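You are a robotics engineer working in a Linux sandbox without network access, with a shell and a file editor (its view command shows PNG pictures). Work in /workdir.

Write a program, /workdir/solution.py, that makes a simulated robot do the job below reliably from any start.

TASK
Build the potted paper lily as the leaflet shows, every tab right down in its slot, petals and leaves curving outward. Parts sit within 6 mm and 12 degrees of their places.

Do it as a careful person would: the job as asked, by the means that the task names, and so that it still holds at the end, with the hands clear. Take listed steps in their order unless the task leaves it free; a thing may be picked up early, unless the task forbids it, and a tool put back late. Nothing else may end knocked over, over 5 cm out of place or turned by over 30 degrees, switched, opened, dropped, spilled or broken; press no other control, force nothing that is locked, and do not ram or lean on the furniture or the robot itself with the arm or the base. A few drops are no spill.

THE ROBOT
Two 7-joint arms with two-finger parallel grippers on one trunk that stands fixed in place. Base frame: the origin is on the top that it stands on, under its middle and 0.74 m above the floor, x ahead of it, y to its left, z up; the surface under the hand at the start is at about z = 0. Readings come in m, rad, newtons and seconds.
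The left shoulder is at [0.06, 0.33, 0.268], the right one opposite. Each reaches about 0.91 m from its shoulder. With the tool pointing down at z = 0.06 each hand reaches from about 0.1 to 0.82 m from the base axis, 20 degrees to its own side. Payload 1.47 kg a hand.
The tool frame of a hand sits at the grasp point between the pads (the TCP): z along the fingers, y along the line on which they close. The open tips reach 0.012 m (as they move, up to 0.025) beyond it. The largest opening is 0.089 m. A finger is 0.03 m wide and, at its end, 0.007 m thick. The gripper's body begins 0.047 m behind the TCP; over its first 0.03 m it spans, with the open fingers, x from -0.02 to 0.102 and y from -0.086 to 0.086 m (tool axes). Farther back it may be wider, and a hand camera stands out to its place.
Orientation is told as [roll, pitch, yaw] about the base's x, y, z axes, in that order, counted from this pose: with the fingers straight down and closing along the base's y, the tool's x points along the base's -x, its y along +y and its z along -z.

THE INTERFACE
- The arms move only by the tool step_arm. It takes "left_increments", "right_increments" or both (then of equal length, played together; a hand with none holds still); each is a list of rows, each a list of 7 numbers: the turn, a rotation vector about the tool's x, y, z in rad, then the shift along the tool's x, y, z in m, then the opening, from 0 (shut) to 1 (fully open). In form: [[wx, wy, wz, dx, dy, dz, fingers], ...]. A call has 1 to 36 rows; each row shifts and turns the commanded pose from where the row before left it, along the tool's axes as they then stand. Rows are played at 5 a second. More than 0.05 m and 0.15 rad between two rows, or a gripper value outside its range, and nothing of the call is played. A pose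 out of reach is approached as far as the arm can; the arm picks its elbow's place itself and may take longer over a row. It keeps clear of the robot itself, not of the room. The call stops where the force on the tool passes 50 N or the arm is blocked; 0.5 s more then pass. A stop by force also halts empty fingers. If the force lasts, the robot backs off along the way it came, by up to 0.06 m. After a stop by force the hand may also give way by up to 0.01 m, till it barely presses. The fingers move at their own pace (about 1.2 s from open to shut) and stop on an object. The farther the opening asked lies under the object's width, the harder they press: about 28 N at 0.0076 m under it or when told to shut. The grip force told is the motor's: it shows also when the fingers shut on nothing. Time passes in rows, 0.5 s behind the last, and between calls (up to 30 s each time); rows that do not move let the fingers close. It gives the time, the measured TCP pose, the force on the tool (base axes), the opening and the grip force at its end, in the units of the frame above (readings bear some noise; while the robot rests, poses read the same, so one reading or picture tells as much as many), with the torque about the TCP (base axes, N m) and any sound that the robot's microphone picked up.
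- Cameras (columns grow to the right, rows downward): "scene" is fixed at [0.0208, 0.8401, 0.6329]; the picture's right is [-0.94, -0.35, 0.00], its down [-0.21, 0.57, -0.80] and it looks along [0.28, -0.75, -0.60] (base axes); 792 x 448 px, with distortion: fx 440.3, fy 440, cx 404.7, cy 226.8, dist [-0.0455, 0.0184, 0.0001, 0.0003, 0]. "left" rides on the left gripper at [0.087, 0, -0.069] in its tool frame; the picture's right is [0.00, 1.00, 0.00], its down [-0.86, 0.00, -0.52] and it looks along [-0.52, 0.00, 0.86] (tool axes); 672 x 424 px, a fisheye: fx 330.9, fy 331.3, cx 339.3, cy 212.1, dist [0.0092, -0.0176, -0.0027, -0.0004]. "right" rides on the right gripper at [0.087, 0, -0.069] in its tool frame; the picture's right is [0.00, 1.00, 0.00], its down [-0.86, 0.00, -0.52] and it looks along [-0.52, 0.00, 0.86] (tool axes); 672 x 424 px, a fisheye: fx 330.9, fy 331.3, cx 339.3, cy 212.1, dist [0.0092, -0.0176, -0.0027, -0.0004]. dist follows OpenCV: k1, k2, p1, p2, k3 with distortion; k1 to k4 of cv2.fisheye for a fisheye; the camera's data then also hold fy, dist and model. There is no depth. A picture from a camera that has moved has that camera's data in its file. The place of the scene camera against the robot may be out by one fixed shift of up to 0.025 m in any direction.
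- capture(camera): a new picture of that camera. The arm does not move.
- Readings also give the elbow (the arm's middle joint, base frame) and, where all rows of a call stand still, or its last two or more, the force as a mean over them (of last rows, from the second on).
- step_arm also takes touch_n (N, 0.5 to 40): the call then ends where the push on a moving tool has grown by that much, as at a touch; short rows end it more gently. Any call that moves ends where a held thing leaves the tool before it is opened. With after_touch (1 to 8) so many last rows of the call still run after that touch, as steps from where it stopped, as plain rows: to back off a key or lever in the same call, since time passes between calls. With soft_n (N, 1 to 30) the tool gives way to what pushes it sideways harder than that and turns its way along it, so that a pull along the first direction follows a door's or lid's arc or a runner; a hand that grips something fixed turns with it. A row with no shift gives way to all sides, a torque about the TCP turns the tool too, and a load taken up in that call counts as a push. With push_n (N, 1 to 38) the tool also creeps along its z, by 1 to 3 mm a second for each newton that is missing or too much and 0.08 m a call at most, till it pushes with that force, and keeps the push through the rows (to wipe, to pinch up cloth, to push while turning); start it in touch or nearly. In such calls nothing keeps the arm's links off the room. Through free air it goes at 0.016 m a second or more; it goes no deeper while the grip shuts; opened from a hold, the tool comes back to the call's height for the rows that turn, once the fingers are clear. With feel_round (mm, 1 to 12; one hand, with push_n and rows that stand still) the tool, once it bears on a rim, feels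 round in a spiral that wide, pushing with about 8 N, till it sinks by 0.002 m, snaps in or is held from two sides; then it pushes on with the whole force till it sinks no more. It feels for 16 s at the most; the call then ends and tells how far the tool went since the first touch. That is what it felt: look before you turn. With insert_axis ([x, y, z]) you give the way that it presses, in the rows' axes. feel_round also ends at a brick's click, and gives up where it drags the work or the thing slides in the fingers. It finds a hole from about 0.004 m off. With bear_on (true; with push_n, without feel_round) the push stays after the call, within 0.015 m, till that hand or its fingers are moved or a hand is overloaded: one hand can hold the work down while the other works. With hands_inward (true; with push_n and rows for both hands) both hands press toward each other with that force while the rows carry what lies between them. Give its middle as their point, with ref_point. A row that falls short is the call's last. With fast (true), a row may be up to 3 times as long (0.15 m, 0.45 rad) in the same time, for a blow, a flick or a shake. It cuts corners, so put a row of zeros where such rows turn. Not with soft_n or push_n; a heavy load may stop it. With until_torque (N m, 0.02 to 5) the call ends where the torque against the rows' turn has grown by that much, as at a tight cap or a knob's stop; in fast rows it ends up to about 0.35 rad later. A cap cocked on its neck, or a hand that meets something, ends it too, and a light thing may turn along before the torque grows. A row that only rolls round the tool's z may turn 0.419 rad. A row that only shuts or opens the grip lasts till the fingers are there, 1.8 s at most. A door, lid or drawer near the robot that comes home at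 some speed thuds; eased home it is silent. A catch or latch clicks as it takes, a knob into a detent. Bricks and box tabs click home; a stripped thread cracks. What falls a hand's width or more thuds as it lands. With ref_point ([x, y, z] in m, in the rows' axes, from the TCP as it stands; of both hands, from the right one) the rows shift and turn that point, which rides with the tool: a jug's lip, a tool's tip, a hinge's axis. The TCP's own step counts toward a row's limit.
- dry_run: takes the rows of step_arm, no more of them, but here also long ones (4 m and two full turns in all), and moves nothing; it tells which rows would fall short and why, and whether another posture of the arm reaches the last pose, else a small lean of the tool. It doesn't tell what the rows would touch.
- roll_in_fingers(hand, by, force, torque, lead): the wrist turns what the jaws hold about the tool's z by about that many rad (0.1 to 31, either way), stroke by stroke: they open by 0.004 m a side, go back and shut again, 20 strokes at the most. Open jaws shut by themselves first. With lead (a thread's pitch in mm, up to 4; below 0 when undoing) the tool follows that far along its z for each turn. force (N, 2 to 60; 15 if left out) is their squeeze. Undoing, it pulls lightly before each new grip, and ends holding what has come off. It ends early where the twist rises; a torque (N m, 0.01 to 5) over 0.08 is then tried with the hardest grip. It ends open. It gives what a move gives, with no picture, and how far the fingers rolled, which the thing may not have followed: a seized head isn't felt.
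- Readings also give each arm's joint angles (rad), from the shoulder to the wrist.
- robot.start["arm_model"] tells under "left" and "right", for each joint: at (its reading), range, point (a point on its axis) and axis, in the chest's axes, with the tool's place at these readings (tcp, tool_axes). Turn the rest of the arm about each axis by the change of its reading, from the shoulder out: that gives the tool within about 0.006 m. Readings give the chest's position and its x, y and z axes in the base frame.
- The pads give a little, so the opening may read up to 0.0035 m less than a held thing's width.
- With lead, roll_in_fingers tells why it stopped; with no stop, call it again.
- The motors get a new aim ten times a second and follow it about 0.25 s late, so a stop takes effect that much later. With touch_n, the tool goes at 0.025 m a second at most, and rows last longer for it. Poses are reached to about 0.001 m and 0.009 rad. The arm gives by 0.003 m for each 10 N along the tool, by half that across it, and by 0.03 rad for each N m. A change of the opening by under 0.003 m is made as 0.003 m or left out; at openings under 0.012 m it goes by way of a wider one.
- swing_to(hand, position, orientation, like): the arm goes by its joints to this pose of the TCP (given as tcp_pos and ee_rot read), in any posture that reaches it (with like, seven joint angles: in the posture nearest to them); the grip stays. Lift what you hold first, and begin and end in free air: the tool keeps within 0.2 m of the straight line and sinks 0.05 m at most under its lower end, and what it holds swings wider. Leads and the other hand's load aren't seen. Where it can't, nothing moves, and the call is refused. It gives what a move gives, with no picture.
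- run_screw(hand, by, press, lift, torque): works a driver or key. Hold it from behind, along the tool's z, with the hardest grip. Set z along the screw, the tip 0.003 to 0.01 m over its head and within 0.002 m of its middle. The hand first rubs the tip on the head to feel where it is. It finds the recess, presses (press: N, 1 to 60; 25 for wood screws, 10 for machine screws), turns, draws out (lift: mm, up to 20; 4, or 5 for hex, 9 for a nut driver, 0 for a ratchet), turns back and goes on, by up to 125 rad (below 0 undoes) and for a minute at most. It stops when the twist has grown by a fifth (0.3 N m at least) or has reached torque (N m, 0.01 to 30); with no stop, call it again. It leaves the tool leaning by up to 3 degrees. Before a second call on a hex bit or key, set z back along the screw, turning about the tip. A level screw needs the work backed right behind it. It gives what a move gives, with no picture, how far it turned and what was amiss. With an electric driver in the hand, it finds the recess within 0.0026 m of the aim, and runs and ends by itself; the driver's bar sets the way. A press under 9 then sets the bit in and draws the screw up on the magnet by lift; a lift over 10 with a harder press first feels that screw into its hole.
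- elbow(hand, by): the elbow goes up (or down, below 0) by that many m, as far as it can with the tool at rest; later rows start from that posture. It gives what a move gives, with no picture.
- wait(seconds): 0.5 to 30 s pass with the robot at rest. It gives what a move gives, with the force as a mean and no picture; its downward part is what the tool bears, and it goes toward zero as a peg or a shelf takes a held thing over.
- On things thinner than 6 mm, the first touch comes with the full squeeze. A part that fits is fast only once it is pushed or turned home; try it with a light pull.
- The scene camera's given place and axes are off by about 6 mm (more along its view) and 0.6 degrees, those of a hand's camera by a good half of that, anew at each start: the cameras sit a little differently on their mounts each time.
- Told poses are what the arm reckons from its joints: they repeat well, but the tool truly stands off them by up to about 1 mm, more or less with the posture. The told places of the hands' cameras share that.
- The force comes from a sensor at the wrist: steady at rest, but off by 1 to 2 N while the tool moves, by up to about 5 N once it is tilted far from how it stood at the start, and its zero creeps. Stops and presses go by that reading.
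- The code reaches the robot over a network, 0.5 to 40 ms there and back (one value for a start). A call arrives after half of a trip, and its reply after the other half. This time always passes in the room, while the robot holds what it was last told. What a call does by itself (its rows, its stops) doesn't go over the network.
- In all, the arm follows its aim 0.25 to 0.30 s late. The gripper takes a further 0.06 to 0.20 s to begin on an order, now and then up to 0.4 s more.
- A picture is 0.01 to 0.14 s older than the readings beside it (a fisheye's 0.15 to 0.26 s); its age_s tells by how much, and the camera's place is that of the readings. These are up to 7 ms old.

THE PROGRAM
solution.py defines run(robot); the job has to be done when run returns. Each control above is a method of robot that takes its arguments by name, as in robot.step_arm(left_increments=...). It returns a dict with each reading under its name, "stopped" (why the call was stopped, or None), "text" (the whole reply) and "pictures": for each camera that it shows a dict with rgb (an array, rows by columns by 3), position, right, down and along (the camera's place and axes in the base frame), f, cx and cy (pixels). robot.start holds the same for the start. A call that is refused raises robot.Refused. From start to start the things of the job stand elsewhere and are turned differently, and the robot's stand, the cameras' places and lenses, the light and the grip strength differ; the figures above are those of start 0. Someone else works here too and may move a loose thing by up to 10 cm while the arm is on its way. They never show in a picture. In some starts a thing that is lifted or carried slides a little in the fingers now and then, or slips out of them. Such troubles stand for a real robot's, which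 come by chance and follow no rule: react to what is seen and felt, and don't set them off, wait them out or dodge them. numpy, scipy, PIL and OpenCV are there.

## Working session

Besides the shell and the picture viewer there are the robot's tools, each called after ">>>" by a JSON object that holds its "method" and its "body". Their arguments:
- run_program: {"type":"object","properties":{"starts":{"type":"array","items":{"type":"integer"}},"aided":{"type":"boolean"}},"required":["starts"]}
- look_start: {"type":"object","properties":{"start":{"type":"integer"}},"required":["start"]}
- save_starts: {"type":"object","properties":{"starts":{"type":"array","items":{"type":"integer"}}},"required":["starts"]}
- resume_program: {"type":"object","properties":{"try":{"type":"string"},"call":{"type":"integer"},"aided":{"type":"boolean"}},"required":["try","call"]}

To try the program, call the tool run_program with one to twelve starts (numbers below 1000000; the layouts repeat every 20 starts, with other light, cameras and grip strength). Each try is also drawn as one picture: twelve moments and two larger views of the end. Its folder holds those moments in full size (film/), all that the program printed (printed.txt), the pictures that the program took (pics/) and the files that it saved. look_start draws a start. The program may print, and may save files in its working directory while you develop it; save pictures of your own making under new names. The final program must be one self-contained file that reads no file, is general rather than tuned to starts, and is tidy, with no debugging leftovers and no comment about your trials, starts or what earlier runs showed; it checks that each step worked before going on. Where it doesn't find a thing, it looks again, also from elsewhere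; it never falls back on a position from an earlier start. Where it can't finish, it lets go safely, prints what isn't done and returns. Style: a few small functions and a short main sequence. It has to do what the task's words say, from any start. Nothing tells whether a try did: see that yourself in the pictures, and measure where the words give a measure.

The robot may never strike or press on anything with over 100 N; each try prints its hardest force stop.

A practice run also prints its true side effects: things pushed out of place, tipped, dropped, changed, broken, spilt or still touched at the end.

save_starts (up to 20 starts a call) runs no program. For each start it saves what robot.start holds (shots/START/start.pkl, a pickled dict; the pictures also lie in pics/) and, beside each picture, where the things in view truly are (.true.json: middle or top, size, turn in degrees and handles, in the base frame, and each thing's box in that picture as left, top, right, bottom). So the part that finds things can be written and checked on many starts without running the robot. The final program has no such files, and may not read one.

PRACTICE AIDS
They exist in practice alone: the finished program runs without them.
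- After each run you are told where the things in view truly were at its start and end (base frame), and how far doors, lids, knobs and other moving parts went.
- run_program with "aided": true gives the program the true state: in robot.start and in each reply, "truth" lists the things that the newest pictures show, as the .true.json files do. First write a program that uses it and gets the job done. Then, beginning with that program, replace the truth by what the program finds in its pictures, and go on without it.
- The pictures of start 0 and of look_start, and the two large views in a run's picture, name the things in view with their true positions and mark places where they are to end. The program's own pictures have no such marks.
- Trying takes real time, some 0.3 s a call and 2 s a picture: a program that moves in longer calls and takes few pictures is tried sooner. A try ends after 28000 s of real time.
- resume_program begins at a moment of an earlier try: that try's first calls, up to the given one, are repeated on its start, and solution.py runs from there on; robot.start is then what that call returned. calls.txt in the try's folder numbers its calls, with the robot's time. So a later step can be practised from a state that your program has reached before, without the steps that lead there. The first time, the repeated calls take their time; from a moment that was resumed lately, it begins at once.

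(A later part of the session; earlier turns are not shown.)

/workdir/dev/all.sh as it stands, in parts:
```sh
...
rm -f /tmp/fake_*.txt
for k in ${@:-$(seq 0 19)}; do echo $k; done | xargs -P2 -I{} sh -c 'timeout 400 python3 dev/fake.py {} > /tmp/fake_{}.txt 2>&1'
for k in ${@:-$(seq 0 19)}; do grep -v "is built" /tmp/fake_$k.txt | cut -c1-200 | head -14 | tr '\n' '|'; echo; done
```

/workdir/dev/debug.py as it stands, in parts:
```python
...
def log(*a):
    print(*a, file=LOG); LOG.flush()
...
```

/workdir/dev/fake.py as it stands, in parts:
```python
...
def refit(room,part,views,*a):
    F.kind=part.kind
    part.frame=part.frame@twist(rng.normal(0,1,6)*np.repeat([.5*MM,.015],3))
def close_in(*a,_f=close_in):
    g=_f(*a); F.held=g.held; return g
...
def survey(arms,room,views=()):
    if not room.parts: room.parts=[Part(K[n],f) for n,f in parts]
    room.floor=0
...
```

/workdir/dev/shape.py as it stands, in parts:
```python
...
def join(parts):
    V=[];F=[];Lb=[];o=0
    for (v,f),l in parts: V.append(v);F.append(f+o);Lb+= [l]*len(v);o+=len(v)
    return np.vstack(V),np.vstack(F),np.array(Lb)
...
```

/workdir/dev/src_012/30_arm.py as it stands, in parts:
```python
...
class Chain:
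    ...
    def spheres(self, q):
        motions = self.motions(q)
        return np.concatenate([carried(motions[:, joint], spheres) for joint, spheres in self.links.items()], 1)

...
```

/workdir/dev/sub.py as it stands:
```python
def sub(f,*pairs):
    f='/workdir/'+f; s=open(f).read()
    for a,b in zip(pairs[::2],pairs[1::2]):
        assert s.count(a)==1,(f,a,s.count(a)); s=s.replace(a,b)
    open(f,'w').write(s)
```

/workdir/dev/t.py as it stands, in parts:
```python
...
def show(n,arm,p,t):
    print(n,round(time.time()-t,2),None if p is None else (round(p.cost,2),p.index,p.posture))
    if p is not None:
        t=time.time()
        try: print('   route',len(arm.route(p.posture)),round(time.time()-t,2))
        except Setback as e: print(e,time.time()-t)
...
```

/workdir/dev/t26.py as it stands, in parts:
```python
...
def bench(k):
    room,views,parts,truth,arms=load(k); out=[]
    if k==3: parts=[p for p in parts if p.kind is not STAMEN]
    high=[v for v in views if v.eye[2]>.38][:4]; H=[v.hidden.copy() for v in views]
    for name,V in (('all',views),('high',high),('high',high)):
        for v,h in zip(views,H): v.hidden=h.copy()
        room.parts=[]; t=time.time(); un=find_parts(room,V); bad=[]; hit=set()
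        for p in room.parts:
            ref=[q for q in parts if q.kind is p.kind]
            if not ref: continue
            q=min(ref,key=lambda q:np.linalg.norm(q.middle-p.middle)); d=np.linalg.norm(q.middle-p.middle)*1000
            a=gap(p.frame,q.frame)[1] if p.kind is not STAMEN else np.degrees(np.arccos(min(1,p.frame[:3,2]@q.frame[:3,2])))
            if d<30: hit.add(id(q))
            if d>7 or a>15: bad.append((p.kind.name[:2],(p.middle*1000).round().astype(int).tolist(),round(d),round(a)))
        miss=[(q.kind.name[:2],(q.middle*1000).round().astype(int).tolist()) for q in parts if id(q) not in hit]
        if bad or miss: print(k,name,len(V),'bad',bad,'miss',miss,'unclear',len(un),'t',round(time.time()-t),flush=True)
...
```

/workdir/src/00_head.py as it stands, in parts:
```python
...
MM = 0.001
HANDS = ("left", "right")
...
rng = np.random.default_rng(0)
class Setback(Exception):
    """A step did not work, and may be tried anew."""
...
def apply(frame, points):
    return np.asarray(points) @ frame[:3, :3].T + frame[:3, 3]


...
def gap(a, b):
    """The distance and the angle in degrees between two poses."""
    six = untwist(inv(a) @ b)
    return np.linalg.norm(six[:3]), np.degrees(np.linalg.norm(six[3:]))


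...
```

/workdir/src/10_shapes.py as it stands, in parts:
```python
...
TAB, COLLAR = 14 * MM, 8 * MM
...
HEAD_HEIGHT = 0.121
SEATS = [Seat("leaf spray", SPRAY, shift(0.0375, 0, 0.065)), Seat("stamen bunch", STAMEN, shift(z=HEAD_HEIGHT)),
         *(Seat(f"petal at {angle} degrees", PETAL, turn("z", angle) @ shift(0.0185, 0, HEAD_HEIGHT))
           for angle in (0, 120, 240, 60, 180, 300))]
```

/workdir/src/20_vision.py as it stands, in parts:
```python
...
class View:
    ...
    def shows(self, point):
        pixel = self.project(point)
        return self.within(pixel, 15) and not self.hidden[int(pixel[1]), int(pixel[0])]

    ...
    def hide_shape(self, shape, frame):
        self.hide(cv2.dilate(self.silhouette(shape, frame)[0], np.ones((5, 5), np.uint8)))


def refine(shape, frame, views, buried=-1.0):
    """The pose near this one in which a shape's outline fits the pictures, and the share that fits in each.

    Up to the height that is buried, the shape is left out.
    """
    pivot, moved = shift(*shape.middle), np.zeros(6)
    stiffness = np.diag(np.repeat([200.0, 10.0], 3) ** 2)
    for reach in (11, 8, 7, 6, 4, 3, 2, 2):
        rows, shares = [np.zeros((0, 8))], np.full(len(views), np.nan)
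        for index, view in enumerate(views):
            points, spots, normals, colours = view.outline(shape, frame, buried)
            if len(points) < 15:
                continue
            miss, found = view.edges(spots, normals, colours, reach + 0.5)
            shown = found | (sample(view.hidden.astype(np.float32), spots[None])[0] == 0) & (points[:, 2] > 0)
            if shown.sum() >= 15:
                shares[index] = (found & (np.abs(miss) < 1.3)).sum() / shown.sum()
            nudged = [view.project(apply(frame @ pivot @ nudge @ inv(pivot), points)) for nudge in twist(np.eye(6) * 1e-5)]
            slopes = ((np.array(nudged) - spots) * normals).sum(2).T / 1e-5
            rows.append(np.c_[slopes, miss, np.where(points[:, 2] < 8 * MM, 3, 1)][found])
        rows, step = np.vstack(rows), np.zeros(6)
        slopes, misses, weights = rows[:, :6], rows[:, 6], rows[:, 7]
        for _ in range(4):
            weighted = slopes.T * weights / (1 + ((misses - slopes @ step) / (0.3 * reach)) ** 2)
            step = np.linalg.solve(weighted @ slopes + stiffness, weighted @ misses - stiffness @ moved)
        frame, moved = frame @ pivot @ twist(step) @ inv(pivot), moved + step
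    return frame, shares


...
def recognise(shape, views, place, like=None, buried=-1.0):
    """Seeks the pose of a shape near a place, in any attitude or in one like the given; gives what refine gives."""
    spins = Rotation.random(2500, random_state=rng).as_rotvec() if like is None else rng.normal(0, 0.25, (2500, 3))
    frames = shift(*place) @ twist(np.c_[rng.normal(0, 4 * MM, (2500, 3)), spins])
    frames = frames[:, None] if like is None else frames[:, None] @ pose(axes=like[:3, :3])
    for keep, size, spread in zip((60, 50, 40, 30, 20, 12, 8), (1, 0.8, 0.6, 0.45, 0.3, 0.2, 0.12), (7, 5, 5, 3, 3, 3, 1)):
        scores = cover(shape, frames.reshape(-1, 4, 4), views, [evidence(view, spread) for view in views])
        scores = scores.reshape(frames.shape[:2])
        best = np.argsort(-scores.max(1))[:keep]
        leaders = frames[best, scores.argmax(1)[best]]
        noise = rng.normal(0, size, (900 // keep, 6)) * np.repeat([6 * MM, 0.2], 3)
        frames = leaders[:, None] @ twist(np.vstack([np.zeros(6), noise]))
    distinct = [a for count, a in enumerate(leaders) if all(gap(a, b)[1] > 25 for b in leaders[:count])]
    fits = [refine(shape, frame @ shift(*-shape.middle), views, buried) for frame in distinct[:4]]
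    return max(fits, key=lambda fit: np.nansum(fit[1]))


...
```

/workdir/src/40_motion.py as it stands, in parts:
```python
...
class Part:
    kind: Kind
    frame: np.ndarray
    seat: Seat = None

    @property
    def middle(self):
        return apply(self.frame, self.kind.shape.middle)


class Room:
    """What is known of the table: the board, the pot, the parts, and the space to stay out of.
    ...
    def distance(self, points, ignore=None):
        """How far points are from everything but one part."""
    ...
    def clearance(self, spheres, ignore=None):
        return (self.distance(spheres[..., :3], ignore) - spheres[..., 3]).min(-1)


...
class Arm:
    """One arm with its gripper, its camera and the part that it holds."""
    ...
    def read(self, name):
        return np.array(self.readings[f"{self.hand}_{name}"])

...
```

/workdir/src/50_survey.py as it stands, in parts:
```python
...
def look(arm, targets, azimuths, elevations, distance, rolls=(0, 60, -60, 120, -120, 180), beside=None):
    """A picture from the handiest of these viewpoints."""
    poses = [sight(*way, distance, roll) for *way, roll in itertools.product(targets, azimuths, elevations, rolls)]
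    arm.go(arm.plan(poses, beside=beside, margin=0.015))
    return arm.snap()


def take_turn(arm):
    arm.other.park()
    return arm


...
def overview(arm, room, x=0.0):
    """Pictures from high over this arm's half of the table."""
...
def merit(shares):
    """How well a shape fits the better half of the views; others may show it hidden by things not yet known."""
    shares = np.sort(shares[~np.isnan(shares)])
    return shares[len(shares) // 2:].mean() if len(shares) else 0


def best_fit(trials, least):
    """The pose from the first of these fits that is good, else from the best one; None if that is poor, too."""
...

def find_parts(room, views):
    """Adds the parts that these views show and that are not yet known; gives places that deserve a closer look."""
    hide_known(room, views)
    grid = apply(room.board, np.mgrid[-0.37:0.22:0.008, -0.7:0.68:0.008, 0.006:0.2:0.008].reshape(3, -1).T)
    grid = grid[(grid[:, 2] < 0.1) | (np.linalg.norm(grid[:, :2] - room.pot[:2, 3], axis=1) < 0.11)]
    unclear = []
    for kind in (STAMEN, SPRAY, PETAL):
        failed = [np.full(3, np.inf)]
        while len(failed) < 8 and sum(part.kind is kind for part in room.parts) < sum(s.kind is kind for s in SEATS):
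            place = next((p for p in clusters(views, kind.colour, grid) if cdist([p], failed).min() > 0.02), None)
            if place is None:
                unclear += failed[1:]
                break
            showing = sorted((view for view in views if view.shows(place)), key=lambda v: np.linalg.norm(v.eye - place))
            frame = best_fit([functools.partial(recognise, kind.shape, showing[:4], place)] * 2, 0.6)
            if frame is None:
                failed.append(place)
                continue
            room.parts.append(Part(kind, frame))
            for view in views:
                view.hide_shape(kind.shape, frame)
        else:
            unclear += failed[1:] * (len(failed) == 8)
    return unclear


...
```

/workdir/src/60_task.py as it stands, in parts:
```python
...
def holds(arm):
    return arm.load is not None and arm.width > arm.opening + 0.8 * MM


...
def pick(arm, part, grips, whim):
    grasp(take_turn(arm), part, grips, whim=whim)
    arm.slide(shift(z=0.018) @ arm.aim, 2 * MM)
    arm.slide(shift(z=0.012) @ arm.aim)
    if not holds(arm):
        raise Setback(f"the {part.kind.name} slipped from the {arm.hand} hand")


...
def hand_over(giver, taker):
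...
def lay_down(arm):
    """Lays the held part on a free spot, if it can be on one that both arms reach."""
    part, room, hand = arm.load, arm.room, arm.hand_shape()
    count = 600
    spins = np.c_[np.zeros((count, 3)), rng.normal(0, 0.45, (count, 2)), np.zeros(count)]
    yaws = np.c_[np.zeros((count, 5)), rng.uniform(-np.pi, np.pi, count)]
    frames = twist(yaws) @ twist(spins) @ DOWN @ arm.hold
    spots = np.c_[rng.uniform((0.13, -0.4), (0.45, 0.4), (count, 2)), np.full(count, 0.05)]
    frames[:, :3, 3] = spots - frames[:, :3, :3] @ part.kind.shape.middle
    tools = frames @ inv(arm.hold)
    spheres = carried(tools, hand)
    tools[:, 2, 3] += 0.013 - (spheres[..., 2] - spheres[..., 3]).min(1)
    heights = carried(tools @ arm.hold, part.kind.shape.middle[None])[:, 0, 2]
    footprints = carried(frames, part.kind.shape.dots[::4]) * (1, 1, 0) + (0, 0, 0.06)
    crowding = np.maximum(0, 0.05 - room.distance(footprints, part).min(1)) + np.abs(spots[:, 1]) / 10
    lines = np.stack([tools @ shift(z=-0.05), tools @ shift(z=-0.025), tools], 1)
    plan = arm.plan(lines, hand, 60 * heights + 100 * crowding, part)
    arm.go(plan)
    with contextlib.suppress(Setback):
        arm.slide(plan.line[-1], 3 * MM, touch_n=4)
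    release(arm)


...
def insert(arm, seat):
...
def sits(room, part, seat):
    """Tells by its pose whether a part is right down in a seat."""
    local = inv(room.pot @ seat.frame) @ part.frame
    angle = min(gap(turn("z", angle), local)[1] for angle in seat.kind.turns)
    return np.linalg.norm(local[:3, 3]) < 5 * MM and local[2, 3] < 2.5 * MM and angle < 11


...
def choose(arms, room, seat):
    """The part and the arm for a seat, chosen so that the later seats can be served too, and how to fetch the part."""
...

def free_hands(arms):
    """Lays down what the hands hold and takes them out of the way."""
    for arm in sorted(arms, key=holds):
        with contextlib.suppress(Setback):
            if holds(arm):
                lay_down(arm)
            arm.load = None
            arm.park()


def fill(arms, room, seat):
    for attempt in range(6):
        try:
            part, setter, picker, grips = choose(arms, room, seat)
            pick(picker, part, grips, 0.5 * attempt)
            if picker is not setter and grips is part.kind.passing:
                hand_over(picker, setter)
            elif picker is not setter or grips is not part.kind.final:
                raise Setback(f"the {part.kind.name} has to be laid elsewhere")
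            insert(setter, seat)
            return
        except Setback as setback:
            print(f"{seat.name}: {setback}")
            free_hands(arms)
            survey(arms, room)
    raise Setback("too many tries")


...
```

View /workdir/view/a.png

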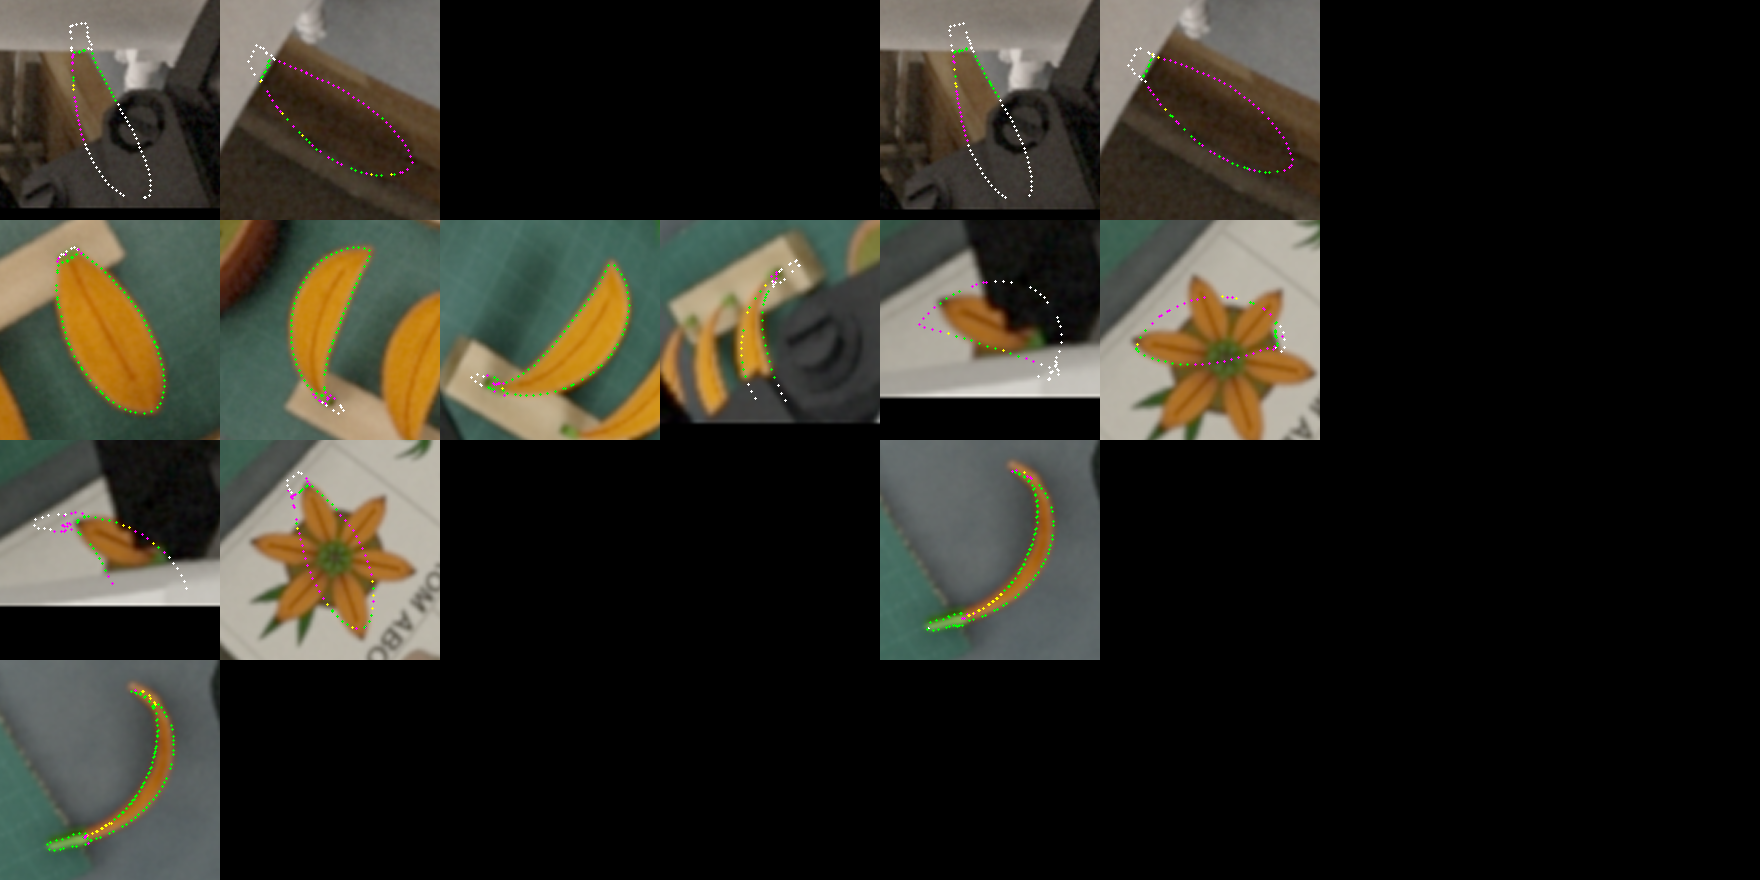

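```bash
cd /workdir/dev && export OMP_NUM_THREADS=1 && python3 - <<'E'
from sub import sub
sub('src/20_vision.py',
"np.full(len(views), np.nan)","np.zeros(len(views))",
"""            if shown.sum() >= 15:
                shares[index] = (found & (np.abs(miss) < 1.3)).sum() / shown.sum()
""","""            shares[index] = (found & (np.abs(miss) < 1.3)).sum() / max(shown.sum(), 0.55 * len(points), 20)
""",
"key=lambda fit: np.nansum(fit[1])","key=lambda fit: fit[1].sum()")
sub('src/50_survey.py',
'''    """How well a shape fits the better half of the views; others may show it hidden by things not yet known."""
    shares = np.sort(shares[~np.isnan(shares)])
    return shares[len(shares) // 2:].mean() if len(shares) else 0
''','''    """How well a shape fits the best two views; others may show it hidden by things not yet known."""
    return np.sort(shares)[-2:].mean() if len(shares) else 0
''',
'''def find_parts(room, views):''','''def nearest_views(views, place):
    return sorted((view for view in views if view.shows(place)), key=lambda view: np.linalg.norm(view.eye - place))[:4]


def identify(room, kind, views, place):
    """The part that two or more views show near a place, resting on something; or None."""
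    views = nearest_views(views, place)
    frame = best_fit([functools.partial(recognise, kind.shape, views, place)] * 3, 0.64) if len(views) > 1 else None
    if frame is not None and -0.01 < room.distance(apply(frame, kind.shape.cloud)).min(initial=1) + 0.008 < 0.018:
        return Part(kind, frame)
    return None


def still_there(part, views):
    frame, shares = refine(part.kind.shape, part.frame, nearest_views(views, part.middle))
    return merit(shares) > 0.7 and np.less(gap(frame, part.frame), (6 * MM, 8)).all()


def find_parts(room, views):''',
'''            showing = sorted((view for view in views if view.shows(place)), key=lambda v: np.linalg.norm(v.eye - place))
            frame = best_fit([functools.partial(recognise, kind.shape, showing[:4], place)] * 2, 0.6)
            if frame is None:
                failed.append(place)
                continue
            room.parts.append(Part(kind, frame))
            for view in views:
                view.hide_shape(kind.shape, frame)
''','''            part = identify(room, kind, views, place)
            if part is None:
                failed.append(place)
                continue
            room.parts.append(part)
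            for view in views:
                view.hide_shape(kind.shape, part.frame)
''')
E
grep -n "floor" ../src/*.py
```

```text
../src/40_motion.py:29:    While the parts are not known, all that is lower than the floor is taken to be in the way.
../src/40_motion.py:35:        self.floor = 0.1
../src/40_motion.py:47:        gaps = np.min([z - self.floor, *(np.linalg.norm(np.maximum(b, 0), axis=0) + np.minimum(b.max(0), 0)
../src/50_survey.py:197:    room.parts, room.floor = [part for part in room.parts if part.seat], 0.1
../src/50_survey.py:209:    room.floor = 0
```

```bash
cd /workdir/dev && export OMP_NUM_THREADS=1 && python3 - <<'E'
from sub import sub
sub('src/40_motion.py',
"        gaps = np.min([z - self.floor, *(np.linalg.norm(np.maximum(b, 0), axis=0) + np.minimum(b.max(0), 0)\n                                         for b in beyond)], 0)\n",
"        gaps = np.min([z, *(np.linalg.norm(np.maximum(b, 0), axis=0) + np.minimum(b.max(0), 0) for b in beyond)], 0)\n",
"        return (self.distance(spheres[..., :3], ignore) - spheres[..., 3]).min(-1)\n",
"        gaps = np.minimum(self.distance(spheres[..., :3], ignore), spheres[..., 2] - self.floor)\n        return (gaps - spheres[..., 3]).min(-1)\n")
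sub('src/50_survey.py',
"""    if frame is not None and -0.01 < room.distance(apply(frame, kind.shape.cloud)).min(initial=1) + 0.008 < 0.018:
        return Part(kind, frame)
    return None
""","""    if frame is None:
        return None
    gaps = room.distance(apply(frame, kind.shape.cloud))
    return Part(kind, frame) if gaps.min() < 0.012 and gaps[kind.shape.cloud[:, 2] > 0].min() > -0.01 else None
""",
'''    room.parts, room.floor = [part for part in room.parts if part.seat], 0.1
    views = list(views) or [view for arm in arms for view in overview(take_turn(arm), room)]
''','''    room.floor = 0.1
    views = list(views) or [view for arm in arms for view in overview(take_turn(arm), room, rng.uniform(-0.05, 0.05))]
    room.parts = [part for part in room.parts if part.seat or still_there(part, views)]
''')
sub('src/60_task.py',
"""    crowding = np.maximum(0, 0.05 - room.distance(footprints, part).min(1)) + np.abs(spots[:, 1]) / 10
""","""    crowding = np.maximum(0, 0.05 - room.distance(footprints, part).min(1)) + np.abs(spots[:, 1]) / 10
    crowding += np.maximum(0, 0.19 - cdist(spots[:, :2], [room.pot[:2, 3], (0, 0)])).sum(1) / 2
""","for attempt in range(6):","for attempt in range(10):","0.5 * attempt","0.4 * attempt")
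E
sed -i 's/(\(.all.,views\)),(.high.,high),(.high.,high))/(\1),("high",high))/' t26.py; sed -i 's/    if k==3: parts=/    if k==10: parts=[p for p in parts if abs(p.middle[1]+.135)>.03]\n    if k==3: parts=/' t26.py
time (python3 t26.py 0 1 2 3 4 5 6 7 8 9 > /tmp/a.txt 2>&1 & python3 t26.py 10 11 12 13 14 15 16 17 18 19 > /tmp/b.txt 2>&1; wait); cat /tmp/a.txt /tmp/b.txt | cut -c1-220
```

```text
2 all 10 bad [] miss [('pe', [4, 149, 24])] unclear 3 t 14
2 high 4 bad [] miss [('pe', [4, 149, 24])] unclear 1 t 12
10 all 10 bad [('pe', [291, -135, 66], 70, 1)] miss [] unclear 0 t 14
10 high 4 bad [('pe', [291, -135, 67], 70, 1)] miss [] unclear 0 t 6
14 high 4 bad [] miss [('pe', [463, 392, 16])] unclear 4 t 12
real	6m22.516s
user	11m9.378s
sys	0m19.973s
```

```bash
cd /workdir/dev && export OMP_NUM_THREADS=1 && python3 t23.py '017*'; python3 - <<'E'
from sub import sub
sub('src/40_motion.py',"    seat: Seat = None\n","    seat: Seat = None\n    lost: bool = False\n")
sub('src/50_survey.py',
"""    if frame is None:
        raise Setback(f"the {part.kind.name} is not where it should be")
""","""    part.lost = frame is None
    if part.lost:
        raise Setback(f"the {part.kind.name} is not where it should be")
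""",
'''def still_there(part, views):
    frame, shares = refine(part.kind.shape, part.frame, nearest_views(views, part.middle))
    return merit(shares) > 0.7 and np.less(gap(frame, part.frame), (6 * MM, 8)).all()
''','''def still_there(part, views):
    """Tells if a part is where it was last seen, as far as these views show."""
    views = nearest_views(views, part.middle)
    frame, shares = refine(part.kind.shape, part.frame, views)
    fits = merit(shares) > 0.7 and np.less(gap(frame, part.frame), (6 * MM, 8)).all()
    return not part.lost and (fits or len(views) < 2)
''')
s=open('../src/60_task.py').read(); i=s.index('def free_hands')
s=s[:i]+'''def persist(tries, step, *arguments):
    """Takes a step anew after each setback, and gives what it gives."""
    for _ in range(tries - 1):
        try:
            return step(*arguments)
        except Setback as setback:
            print(f"Trying again: {setback}")
    return step(*arguments)


def free_hands(arms):
    """Lays down what the hands hold and takes them out of the way."""
    for arm in sorted(arms, key=holds):
        if holds(arm):
            persist(4, lay_down, arm)
        arm.load = None
        with contextlib.suppress(Setback):
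            persist(2, arm.park)


def fill(arms, room, seat, attempts):
    """One attempt to fill a seat; later ones begin by looking at everything anew."""
    attempt = next(attempts)
    if attempt:
        free_hands(arms)
        survey(arms, room)
    part, setter, picker, grips = choose(arms, room, seat)
    pick(picker, part, grips, 0.4 * attempt)
    if picker is not setter and grips is part.kind.passing:
        hand_over(picker, setter)
    elif picker is not setter or grips is not part.kind.final:
        raise Setback(f"the {part.kind.name} has to be laid where it can be taken better")
    insert(setter, seat)


def inspect(arms, room):
    """Looks at the flower from all round, and frees the seats in which a part no longer sits."""
    views, head = [], room.pot[:3, 3] + (0, 0, HEAD_HEIGHT)
    for arm in arms:
        for azimuth in (45, 135):
            with contextlib.suppress(Setback):
                views.append(look(take_turn(arm), [head], arm.side * np.add(azimuth, (-20, 0, 20)), (40, 50, 60), 0.26))
    for part in room.parts:
        with contextlib.suppress(Setback):
            refit(room, part, views, COLLAR)
        if part.lost or not sits(room, part, part.seat):
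            part.seat = None


def empty_seats(room):
    return [seat for seat in SEATS if all(part.seat is not seat for part in room.parts)]


def run(robot):
    room, readings = Room(), dict(robot.start)
    arms = left, right = [Arm(robot, readings, room, hand) for hand in HANDS]
    left.other, right.other = right, left
    try:
        survey(arms, room, persist(3, get_bearings, arms, room))
        for first in (0, 1):
            for seat in empty_seats(room):
                persist(10, fill, arms, room, seat, itertools.count(first))
            inspect(arms, room)
            if not empty_seats(room):
                break
    except Setback as setback:
        print(f"Giving up: {setback}")
    with contextlib.suppress(Setback):
        free_hands(arms)
    missing = ", ".join(seat.name for seat in empty_seats(room))
    print(f"Not done: {missing}" if missing else "The lily is built.")
'''
open('../src/60_task.py','w').write(s)
sub('dev/fake.py',"    F.kind=part.kind\n","    F.kind=part.kind\n    if a: return\n")
E
cd .. && timeout 500 dev/all.sh 4 7 && dev/build.sh dev/debug.py
```

```text
017_start1 423 653.7 lily petal [ 0.15  -0.032  0.008] 77
017_start2 234 346.8 stamen bunch [ 0.407 -0.032  0.019] 84
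017_start2 648 1017.5 lily petal [ 0.396 -0.024  0.017] 77
017_start2 765 1202.4 lily petal [ 0.176 -0.07   0.02 ] 93
== start 4|Trying again: the petal has to be laid where it can be taken better|   laid [0.42 0.   0.03] [-0.08  0.98  0.18]|   swings 122 travel 41.2 time 136|
== start 7|Trying again: the petal has to be laid where it can be taken better|   laid [0.16 0.13 0.03] [ 0.21  0.92 -0.32]|   swings 107 travel 37.0 time 89|
1559 solution.py
```

>>> {"method": "run_program", "body": {"starts": [24,47,68,89,113,134,155,176], "aided": true}}

```text
start 24: the program ran to its end; ended at 2332 s after 1388 calls; force stops 0; side effects: none; picture: runs/018_start24/film.png
truly, at the start (base frame, m): leaf spray middle [0.36, -0.266, 0.035], turned -90.0 degrees; stamen bunch middle [0.367, 0.039, 0.019], turned 26.0 degrees; lily petal middle [0.25, 0.085, 0.048], turned 0.0 degrees; lily petal middle [0.25, 0.155, 0.048], turned 0.0 degrees; lily petal middle [0.091, 0.198, 0.008], turned -6.0 degrees; lily petal middle [0.145, -0.227, 0.017], turned -2.0 degrees; lily petal middle [0.25, -0.305, 0.048], turned 0.0 degrees; lily petal middle [0.255, -0.452, 0.018], turned 80.0 degrees; lily leaflet middle [0.581, -0.064, 0.133], turned -89.0 degrees; lily pot middle [0.265, -0.075, 0.065], turned -90.0 degrees; lily project board middle [0.31, -0.075, 0.012], turned -90.0 degrees
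truly, at the end (base frame, m): leaf spray middle [0.265, -0.153, 0.076], turned -90.0 degrees; stamen bunch middle [0.265, -0.074, 0.157], turned -135.0 degrees; lily petal middle [0.265, -0.131, 0.147], turned -90.0 degrees; lily petal middle [0.214, -0.045, 0.145], turned 150.0 degrees; lily petal middle [0.214, -0.104, 0.145], turned -150.0 degrees; lily petal middle [0.316, -0.104, 0.145], turned -30.0 degrees; lily petal middle [0.316, -0.046, 0.145], turned 30.0 degrees; lily petal middle [0.265, -0.016, 0.145], turned 90.0 degrees
Trying again: the left hand cannot set the petal at 0 degrees as it holds it
Trying again: the left arm is refused every way
Trying again: the right hand missed the petal
Trying again: the left arm is refused every way
Trying again: the right hand missed the petal
Trying again: the petal has to be laid where it can be taken better
Trying again: no stamen bunch is to be seen
Trying again: no stamen bunch is to be seen
Trying again: no stamen bunch is to be seen
Trying again: no stamen bunch is to be seen
Trying again: no stamen bunch is to be seen
Trying again: no stamen bunch is to be seen
Trying again: no stamen bunch is to be seen
Trying again: no stamen bunch is to be seen
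Trying again: no stamen bunch is to be seen
Giving up: no stamen bunch is to be seen
Not done: stamen bunch
real 2166 calls 1388

start 47: the program ran to its end; ended at 521 s after 317 calls; force stops 0; side effects: none; picture: runs/018_start47/film.png
truly, at the start (base frame, m): leaf spray middle [0.41, -0.216, 0.035], turned -90.0 degrees; stamen bunch middle [0.493, 0.069, 0.016], turned 10.0 degrees; lily petal middle [0.134, 0.152, 0.008], turned -79.0 degrees; lily petal middle [0.3, 0.205, 0.048], turned 0.0 degrees; lily petal middle [0.3, 0.275, 0.048], turned 0.0 degrees; lily petal middle [0.3, -0.185, 0.048], turned 0.0 degrees; lily petal middle [0.3, -0.255, 0.048], turned 0.0 degrees; lily petal middle [0.186, -0.359, 0.013], turned 4.0 degrees; lily pot middle [0.315, -0.025, 0.065], turned -90.0 degrees; lily project board middle [0.36, -0.025, 0.012], turned -90.0 degrees; lily leaflet middle [0.635, -0.025, 0.133], turned -90.0 degrees
truly, at the end (base frame, m): leaf spray middle [0.157, 0.062, 0.009], turned 168.0 degrees; stamen bunch middle [0.493, 0.069, 0.016], turned 9.0 degrees; lily petal middle [0.134, 0.152, 0.008], turned -79.0 degrees; lily petal middle [0.3, 0.205, 0.048], turned 0.0 degrees; lily petal middle [0.3, 0.275, 0.048], turned 0.0 degrees; lily petal middle [0.3, -0.185, 0.048], turned 0.0 degrees; lily petal middle [0.3, -0.255, 0.048], turned 0.0 degrees; lily petal middle [0.186, -0.359, 0.013], turned 4.0 degrees
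Trying again: the hole for the leaf spray is not to be seen
Trying again: the right hand cannot get at the leaf spray
Trying again: the right hand cannot get at the leaf spray
Trying again: the right hand cannot get at the leaf spray
Trying again: the right hand cannot get at the leaf spray
Trying again: the right hand cannot get at the leaf spray
Trying again: the right hand cannot get at the leaf spray
Trying again: the right hand cannot get at the leaf spray
Trying again: the right hand cannot get at the leaf spray
Giving up: the right hand cannot get at the leaf spray
Not done: leaf spray, stamen bunch, petal at 0 degrees, petal at 120 degrees, petal at 240 degrees, petal at 60 degrees, petal at 180 degrees, petal at 300 degrees
real 554 calls 317

start 68: the program ran to its end; ended at 953 s after 583 calls; force stops 0; side effects: none; picture: runs/018_start68/film.png
truly, at the start (base frame, m): leaf spray middle [0.41, -0.166, 0.035], turned -90.0 degrees; stamen bunch middle [0.374, 0.129, 0.019], turned 39.0 degrees; lily petal middle [0.3, 0.185, 0.048], turned 0.0 degrees; lily petal middle [0.3, 0.255, 0.048], turned 0.0 degrees; lily petal middle [0.3, 0.325, 0.048], turned 0.0 degrees; lily petal middle [0.3, -0.135, 0.048], turned 0.0 degrees; lily petal middle [0.3, -0.205, 0.048], turned 0.0 degrees; lily petal middle [0.239, -0.381, 0.032], turned 28.0 degrees; lily pot middle [0.315, 0.025, 0.065], turned -90.0 degrees; lily project board middle [0.36, 0.025, 0.012], turned -90.0 degrees; lily leaflet middle [0.64, -0.01, 0.133], turned -88.0 degrees
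truly, at the end (base frame, m): leaf spray middle [0.315, -0.053, 0.076], turned -90.0 degrees; stamen bunch middle [0.316, 0.025, 0.157], turned 135.0 degrees; lily petal middle [0.315, -0.033, 0.145], turned -90.0 degrees; lily petal middle [0.266, 0.053, 0.147], turned 150.0 degrees; lily petal middle [0.366, -0.004, 0.145], turned -30.0 degrees; lily petal middle [0.264, -0.004, 0.145], turned -150.0 degrees; lily petal middle [0.366, 0.054, 0.145], turned 30.0 degrees; lily petal middle [0.315, 0.084, 0.145], turned 90.0 degrees
Trying again: the petal has to be laid where it can be taken better
Trying again: the left arm is refused every way
The lily is built.
real 1075 calls 583

start 89: the program ran to its end; ended at 2604 s after 1658 calls; force stops 0; side effects: none; picture: runs/018_start89/film.png
truly, at the start (base frame, m): leaf spray middle [0.36, -0.116, 0.035], turned -90.0 degrees; stamen bunch middle [0.326, 0.295, 0.019], turned -170.0 degrees; lily petal middle [0.25, 0.235, 0.048], turned 0.0 degrees; lily petal middle [0.25, 0.305, 0.048], turned 0.0 degrees; lily petal middle [0.25, 0.375, 0.048], turned 0.0 degrees; lily petal middle [0.25, -0.085, 0.048], turned 0.0 degrees; lily petal middle [0.25, -0.155, 0.048], turned 0.0 degrees; lily petal middle [0.298, -0.327, 0.006], turned -116.0 degrees; lily pot middle [0.265, 0.075, 0.065], turned -90.0 degrees; lily project board middle [0.31, 0.075, 0.012], turned -90.0 degrees; lily leaflet middle [0.59, 0.123, 0.133], turned -89.0 degrees
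truly, at the end (base frame, m): leaf spray middle [0.265, -0.003, 0.076], turned -90.0 degrees; stamen bunch middle [0.265, 0.075, 0.157], turned 150.0 degrees; lily petal middle [0.265, 0.016, 0.145], turned -90.0 degrees; lily petal middle [0.316, 0.046, 0.145], turned -30.0 degrees; lily petal middle [0.265, 0.134, 0.145], turned 90.0 degrees; lily petal middle [0.217, 0.104, 0.147], turned 150.0 degrees; lily petal middle [0.314, 0.103, 0.147], turned 30.0 degrees; lily petal middle [0.214, 0.046, 0.145], turned -150.0 degrees
truly, parts that move: brown carton left wall turns from 90 (shut) to 0 (open) degrees: 2 at the start, 2 to 2 on the way, 2 at the end; brown carton left top flap turns from 90 (shut) to 0 (open) degrees: 0 at the start, 0 to 0 on the way, 0 at the end
Trying again: the right hand missed the petal
Trying again: the petal at 0 degrees does not sit right
Trying again: the right hand cannot get at the petal
Trying again: the petal has to be laid where it can be taken better
Trying again: the petal at 240 degrees does not sit right
Trying again: the petal at 240 degrees does not sit right
Trying again: the petal at 60 degrees does not sit right
Trying again: no stamen bunch is to be seen
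Trying again: no stamen bunch is to be seen
Trying again: no stamen bunch is to be seen
Trying again: no stamen bunch is to be seen
Trying again: no stamen bunch is to be seen
Trying again: no stamen bunch is to be seen
Trying again: no stamen bunch is to be seen
Trying again: no stamen bunch is to be seen
Trying again: no stamen bunch is to be seen
Giving up: no stamen bunch is to be seen
Not done: stamen bunch, petal at 0 degrees
real 2470 calls 1658

start 113: the program ran to its end; ended at 982 s after 619 calls; force stops 0; side effects: none; picture: runs/018_start113/film.png
truly, at the start (base frame, m): leaf spray middle [0.41, -0.116, 0.035], turned -90.0 degrees; stamen bunch middle [0.477, 0.059, 0.018], turned -58.0 degrees; lily petal middle [0.198, 0.186, 0.01], turned 157.0 degrees; lily petal middle [0.3, 0.305, 0.048], turned 0.0 degrees; lily petal middle [0.225, 0.479, 0.032], turned -153.0 degrees; lily petal middle [0.3, -0.085, 0.048], turned 0.0 degrees; lily petal middle [0.176, -0.071, 0.008], turned -23.0 degrees; lily petal middle [0.189, -0.269, 0.015], turned 29.0 degrees; lily leaflet middle [0.635, 0.075, 0.133], turned -90.0 degrees; lily pot middle [0.315, 0.075, 0.065], turned -90.0 degrees; lily project board middle [0.36, 0.075, 0.012], turned -90.0 degrees
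truly, at the end (base frame, m): leaf spray middle [0.315, -0.003, 0.076], turned -90.0 degrees; stamen bunch middle [0.315, 0.075, 0.157], turned 135.0 degrees; lily petal middle [0.366, 0.105, 0.145], turned 30.0 degrees; lily petal middle [0.264, 0.046, 0.145], turned -150.0 degrees; lily petal middle [0.264, 0.105, 0.145], turned 150.0 degrees; lily petal middle [0.315, 0.017, 0.145], turned -90.0 degrees; lily petal middle [0.366, 0.046, 0.145], turned -30.0 degrees; lily petal middle [0.315, 0.131, 0.147], turned 90.0 degrees
Trying again: the petal has to be laid where it can be taken better
The lily is built.
real 1086 calls 619

start 134: the program ran to its end; ended at 1290 s after 848 calls; force stops 0; side effects: none; picture: runs/018_start134/film.png
truly, at the start (base frame, m): leaf spray middle [0.41, -0.216, 0.035], turned -90.0 degrees; stamen bunch middle [0.418, 0.002, 0.019], turned -179.0 degrees; lily petal middle [0.3, 0.135, 0.048], turned 0.0 degrees; lily petal middle [0.06, 0.164, 0.008], turned -35.0 degrees; lily petal middle [0.449, 0.38, 0.014], turned 166.0 degrees; lily petal middle [0.168, -0.123, 0.008], turned -20.0 degrees; lily petal middle [0.3, -0.255, 0.048], turned 0.0 degrees; lily petal middle [0.3, -0.325, 0.048], turned 0.0 degrees; lily pot middle [0.315, -0.025, 0.065], turned -90.0 degrees; lily project board middle [0.36, -0.025, 0.012], turned -90.0 degrees; lily leaflet middle [0.637, -0.007, 0.133], turned -93.0 degrees
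truly, at the end (base frame, m): leaf spray middle [0.315, -0.103, 0.076], turned -90.0 degrees; stamen bunch middle [0.315, -0.025, 0.157], turned 135.0 degrees; lily petal middle [0.315, -0.081, 0.147], turned -90.0 degrees; lily petal middle [0.264, -0.054, 0.145], turned -150.0 degrees; lily petal middle [0.264, 0.004, 0.145], turned 150.0 degrees; lily petal middle [0.366, -0.054, 0.145], turned -30.0 degrees; lily petal middle [0.366, 0.004, 0.145], turned 30.0 degrees; lily petal middle [0.315, 0.034, 0.145], turned 90.0 degrees
Trying again: the hole for the stamen bunch is not to be seen
Trying again: the stamen bunch has to be laid where it can be taken better
Trying again: the right hand cannot get at the petal
Trying again: the right arm is refused every way
Trying again: the right arm is refused every way
Trying again: the right hand missed the petal
The lily is built.
real 1367 calls 848

start 155: the program ran to its end; ended at 1001 s after 677 calls; force stops 0; side effects: none; picture: runs/018_start155/film.png
truly, at the start (base frame, m): leaf spray middle [0.36, -0.266, 0.035], turned -90.0 degrees; stamen bunch middle [0.402, 0.058, 0.019], turned 2.0 degrees; lily petal middle [0.25, 0.085, 0.048], turned 0.0 degrees; lily petal middle [0.25, 0.155, 0.048], turned 0.0 degrees; lily petal middle [0.25, 0.225, 0.048], turned 0.0 degrees; lily petal middle [0.25, -0.235, 0.048], turned 0.0 degrees; lily petal middle [0.14, -0.163, 0.014], turned -99.0 degrees; lily petal middle [0.075, -0.46, 0.008], turned -18.0 degrees; lily pot middle [0.265, -0.075, 0.065], turned -90.0 degrees; lily leaflet middle [0.576, -0.065, 0.133], turned -89.0 degrees; lily project board middle [0.31, -0.075, 0.012], turned -90.0 degrees
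truly, at the end (base frame, m): leaf spray middle [0.265, -0.153, 0.076], turned -90.0 degrees; stamen bunch middle [0.265, -0.074, 0.157], turned -134.0 degrees; lily petal middle [0.314, -0.047, 0.147], turned 30.0 degrees; lily petal middle [0.316, -0.104, 0.145], turned -30.0 degrees; lily petal middle [0.214, -0.104, 0.145], turned -150.0 degrees; lily petal middle [0.266, -0.131, 0.147], turned -90.0 degrees; lily petal middle [0.214, -0.045, 0.145], turned 150.0 degrees; lily petal middle [0.265, -0.016, 0.145], turned 90.0 degrees
Trying again: the right hand missed the petal
Trying again: the petal has to be laid where it can be taken better
Trying again: the right arm stopped in row 10 (right hand): the held thing left the tool; the commanded pose is now the measured one
Trying again: the right arm stopped (right hand): the held thing left the tool; the commanded pose is now the measured one
Trying again: the petal is not where it should be
The lily is built.
real 1108 calls 677

start 176: the program ran to its end; ended at 2147 s after 1359 calls; force stops 0; side effects: none; picture: runs/018_start176/film.png
truly, at the start (base frame, m): leaf spray middle [0.41, -0.216, 0.035], turned -90.0 degrees; stamen bunch middle [0.414, -0.141, 0.019], turned -112.0 degrees; lily petal middle [0.3, 0.135, 0.048], turned 0.0 degrees; lily petal middle [0.3, 0.205, 0.048], turned 0.0 degrees; lily petal middle [0.3, 0.275, 0.048], turned 0.0 degrees; lily petal middle [0.3, -0.185, 0.048], turned 0.0 degrees; lily petal middle [0.109, -0.157, 0.008], turned -46.0 degrees; lily petal middle [0.249, -0.423, 0.014], turned -21.0 degrees; lily pot middle [0.315, -0.025, 0.065], turned -90.0 degrees; lily project board middle [0.36, -0.025, 0.012], turned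 -90.0 degrees; lily leaflet middle [0.631, -0.008, 0.133], turned -91.0 degrees
truly, at the end (base frame, m): leaf spray middle [0.315, -0.103, 0.076], turned -90.0 degrees; stamen bunch middle [0.316, -0.025, 0.157], turned 136.0 degrees; lily petal middle [0.316, -0.083, 0.145], turned -90.0 degrees; lily petal middle [0.264, -0.054, 0.145], turned -150.0 degrees; lily petal middle [0.264, 0.004, 0.145], turned 150.0 degrees; lily petal middle [0.366, 0.004, 0.145], turned 30.0 degrees; lily petal middle [0.364, -0.053, 0.147], turned -30.0 degrees; lily petal middle [0.316, 0.034, 0.145], turned 90.0 degrees
Trying again: the right hand cannot get at the stamen bunch
Trying again: the right hand cannot get at the stamen bunch
Trying again: the stamen bunch has to be laid where it can be taken better
Trying again: the petal has to be laid where it can be taken better
Trying again: no stamen bunch is to be seen
Trying again: no stamen bunch is to be seen
Trying again: no stamen bunch is to be seen
Trying again: no stamen bunch is to be seen
Trying again: no stamen bunch is to be seen
Trying again: no stamen bunch is to be seen
Trying again: no stamen bunch is to be seen
Trying again: no stamen bunch is to be seen
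Trying again: no stamen bunch is to be seen
Giving up: no stamen bunch is to be seen
Not done: stamen bunch, petal at 120 degrees, petal at 300 degrees
real 2026 calls 1359
```

```bash
cd /workdir; cat > dev/brief.sh <<'E'
#!/bin/bash
grep "SETBACK\|chosen\|surveyed\|laid\|FAIL\|lowered False\|seat .*False\|hole None\|stopped" /workdir/runs/$1/log.txt | grep -v "^[0-9]* [0-9.]* s.*touch" | cut -c1-${2:-170}
E
chmod +x dev/brief.sh; dev/brief.sh 018_start47 | head -14; grep -n "refit\|hole" runs/018_start47/log.txt | head -8 | cut -c1-200
```

```text
surveyed 8 st[501  70  18] le[ 411 -202   51] pe[ 291 -185   66] pe[290 206  65] pe[ 177 -376   15] pe[ 291 -254   66] pe[290 275  66] pe[115 159  13]
chosen leaf spray [ 0.411 -0.202  0.051] set right pick right final
   lowered False [ 0.   0.  10.8]
   lowered False [ 0.1 -0.2 10.6]
   lowered False [-0.5  0.  10.9]
   lowered False [-0.1  0.1 -6.9]
   hole None
!! SETBACK the hole for the leaf spray is not to be seen
   laid leaf spray [0.169 0.06  0.047]
surveyed 8 pe[ 291 -185   66] pe[290 206  65] pe[ 177 -376   15] pe[ 291 -254   66] pe[290 275  66] pe[115 159  13] st[500  70  19] le[164  64  28]
chosen leaf spray [0.164 0.064 0.028] set right pick right final
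!! SETBACK the right hand cannot get at the leaf spray
surveyed 8 pe[ 291 -185   66] pe[290 206  65] pe[ 177 -376   15] pe[ 291 -254   66] pe[290 275  66] pe[115 159  13] le[164  64  28] st[500  70  19]
chosen leaf spray [0.164 0.064 0.028] set right pick right final
44:   refit 0 close_in leaf spray [0.95 0.95] truth [-0.4 -1.1 -0.6 -1.8] moved [ 1.6 -1.2 -2.5] [ 0.4 -2.3  1. ] 
55:   refit 2 take_aim leaf spray [0.96] truth [-0.5 -0.1 -0.3 -0.3] moved [-0.1  0.4 -0.2] [ 0.3 -0.4 -0.5] 
56:   hole [-0.3 -0.5]
116:   refit 3 take_aim leaf spray [0.78] [0.49] [0.55] truth [-0.3 -0.7 -1.7 -1.6] moved [-3.7 -0.3 18.6] [-0.3 16.5 -0.1] 
119:   refit 4 take_aim leaf spray [0.9] truth [-0.8  0.1  0.1  0.6] moved [-1.8  0.3  2.1] [ 0.3  1.4 -0.1] 
120:   hole None
121:!! SETBACK the hole for the leaf spray is not to be seen
```

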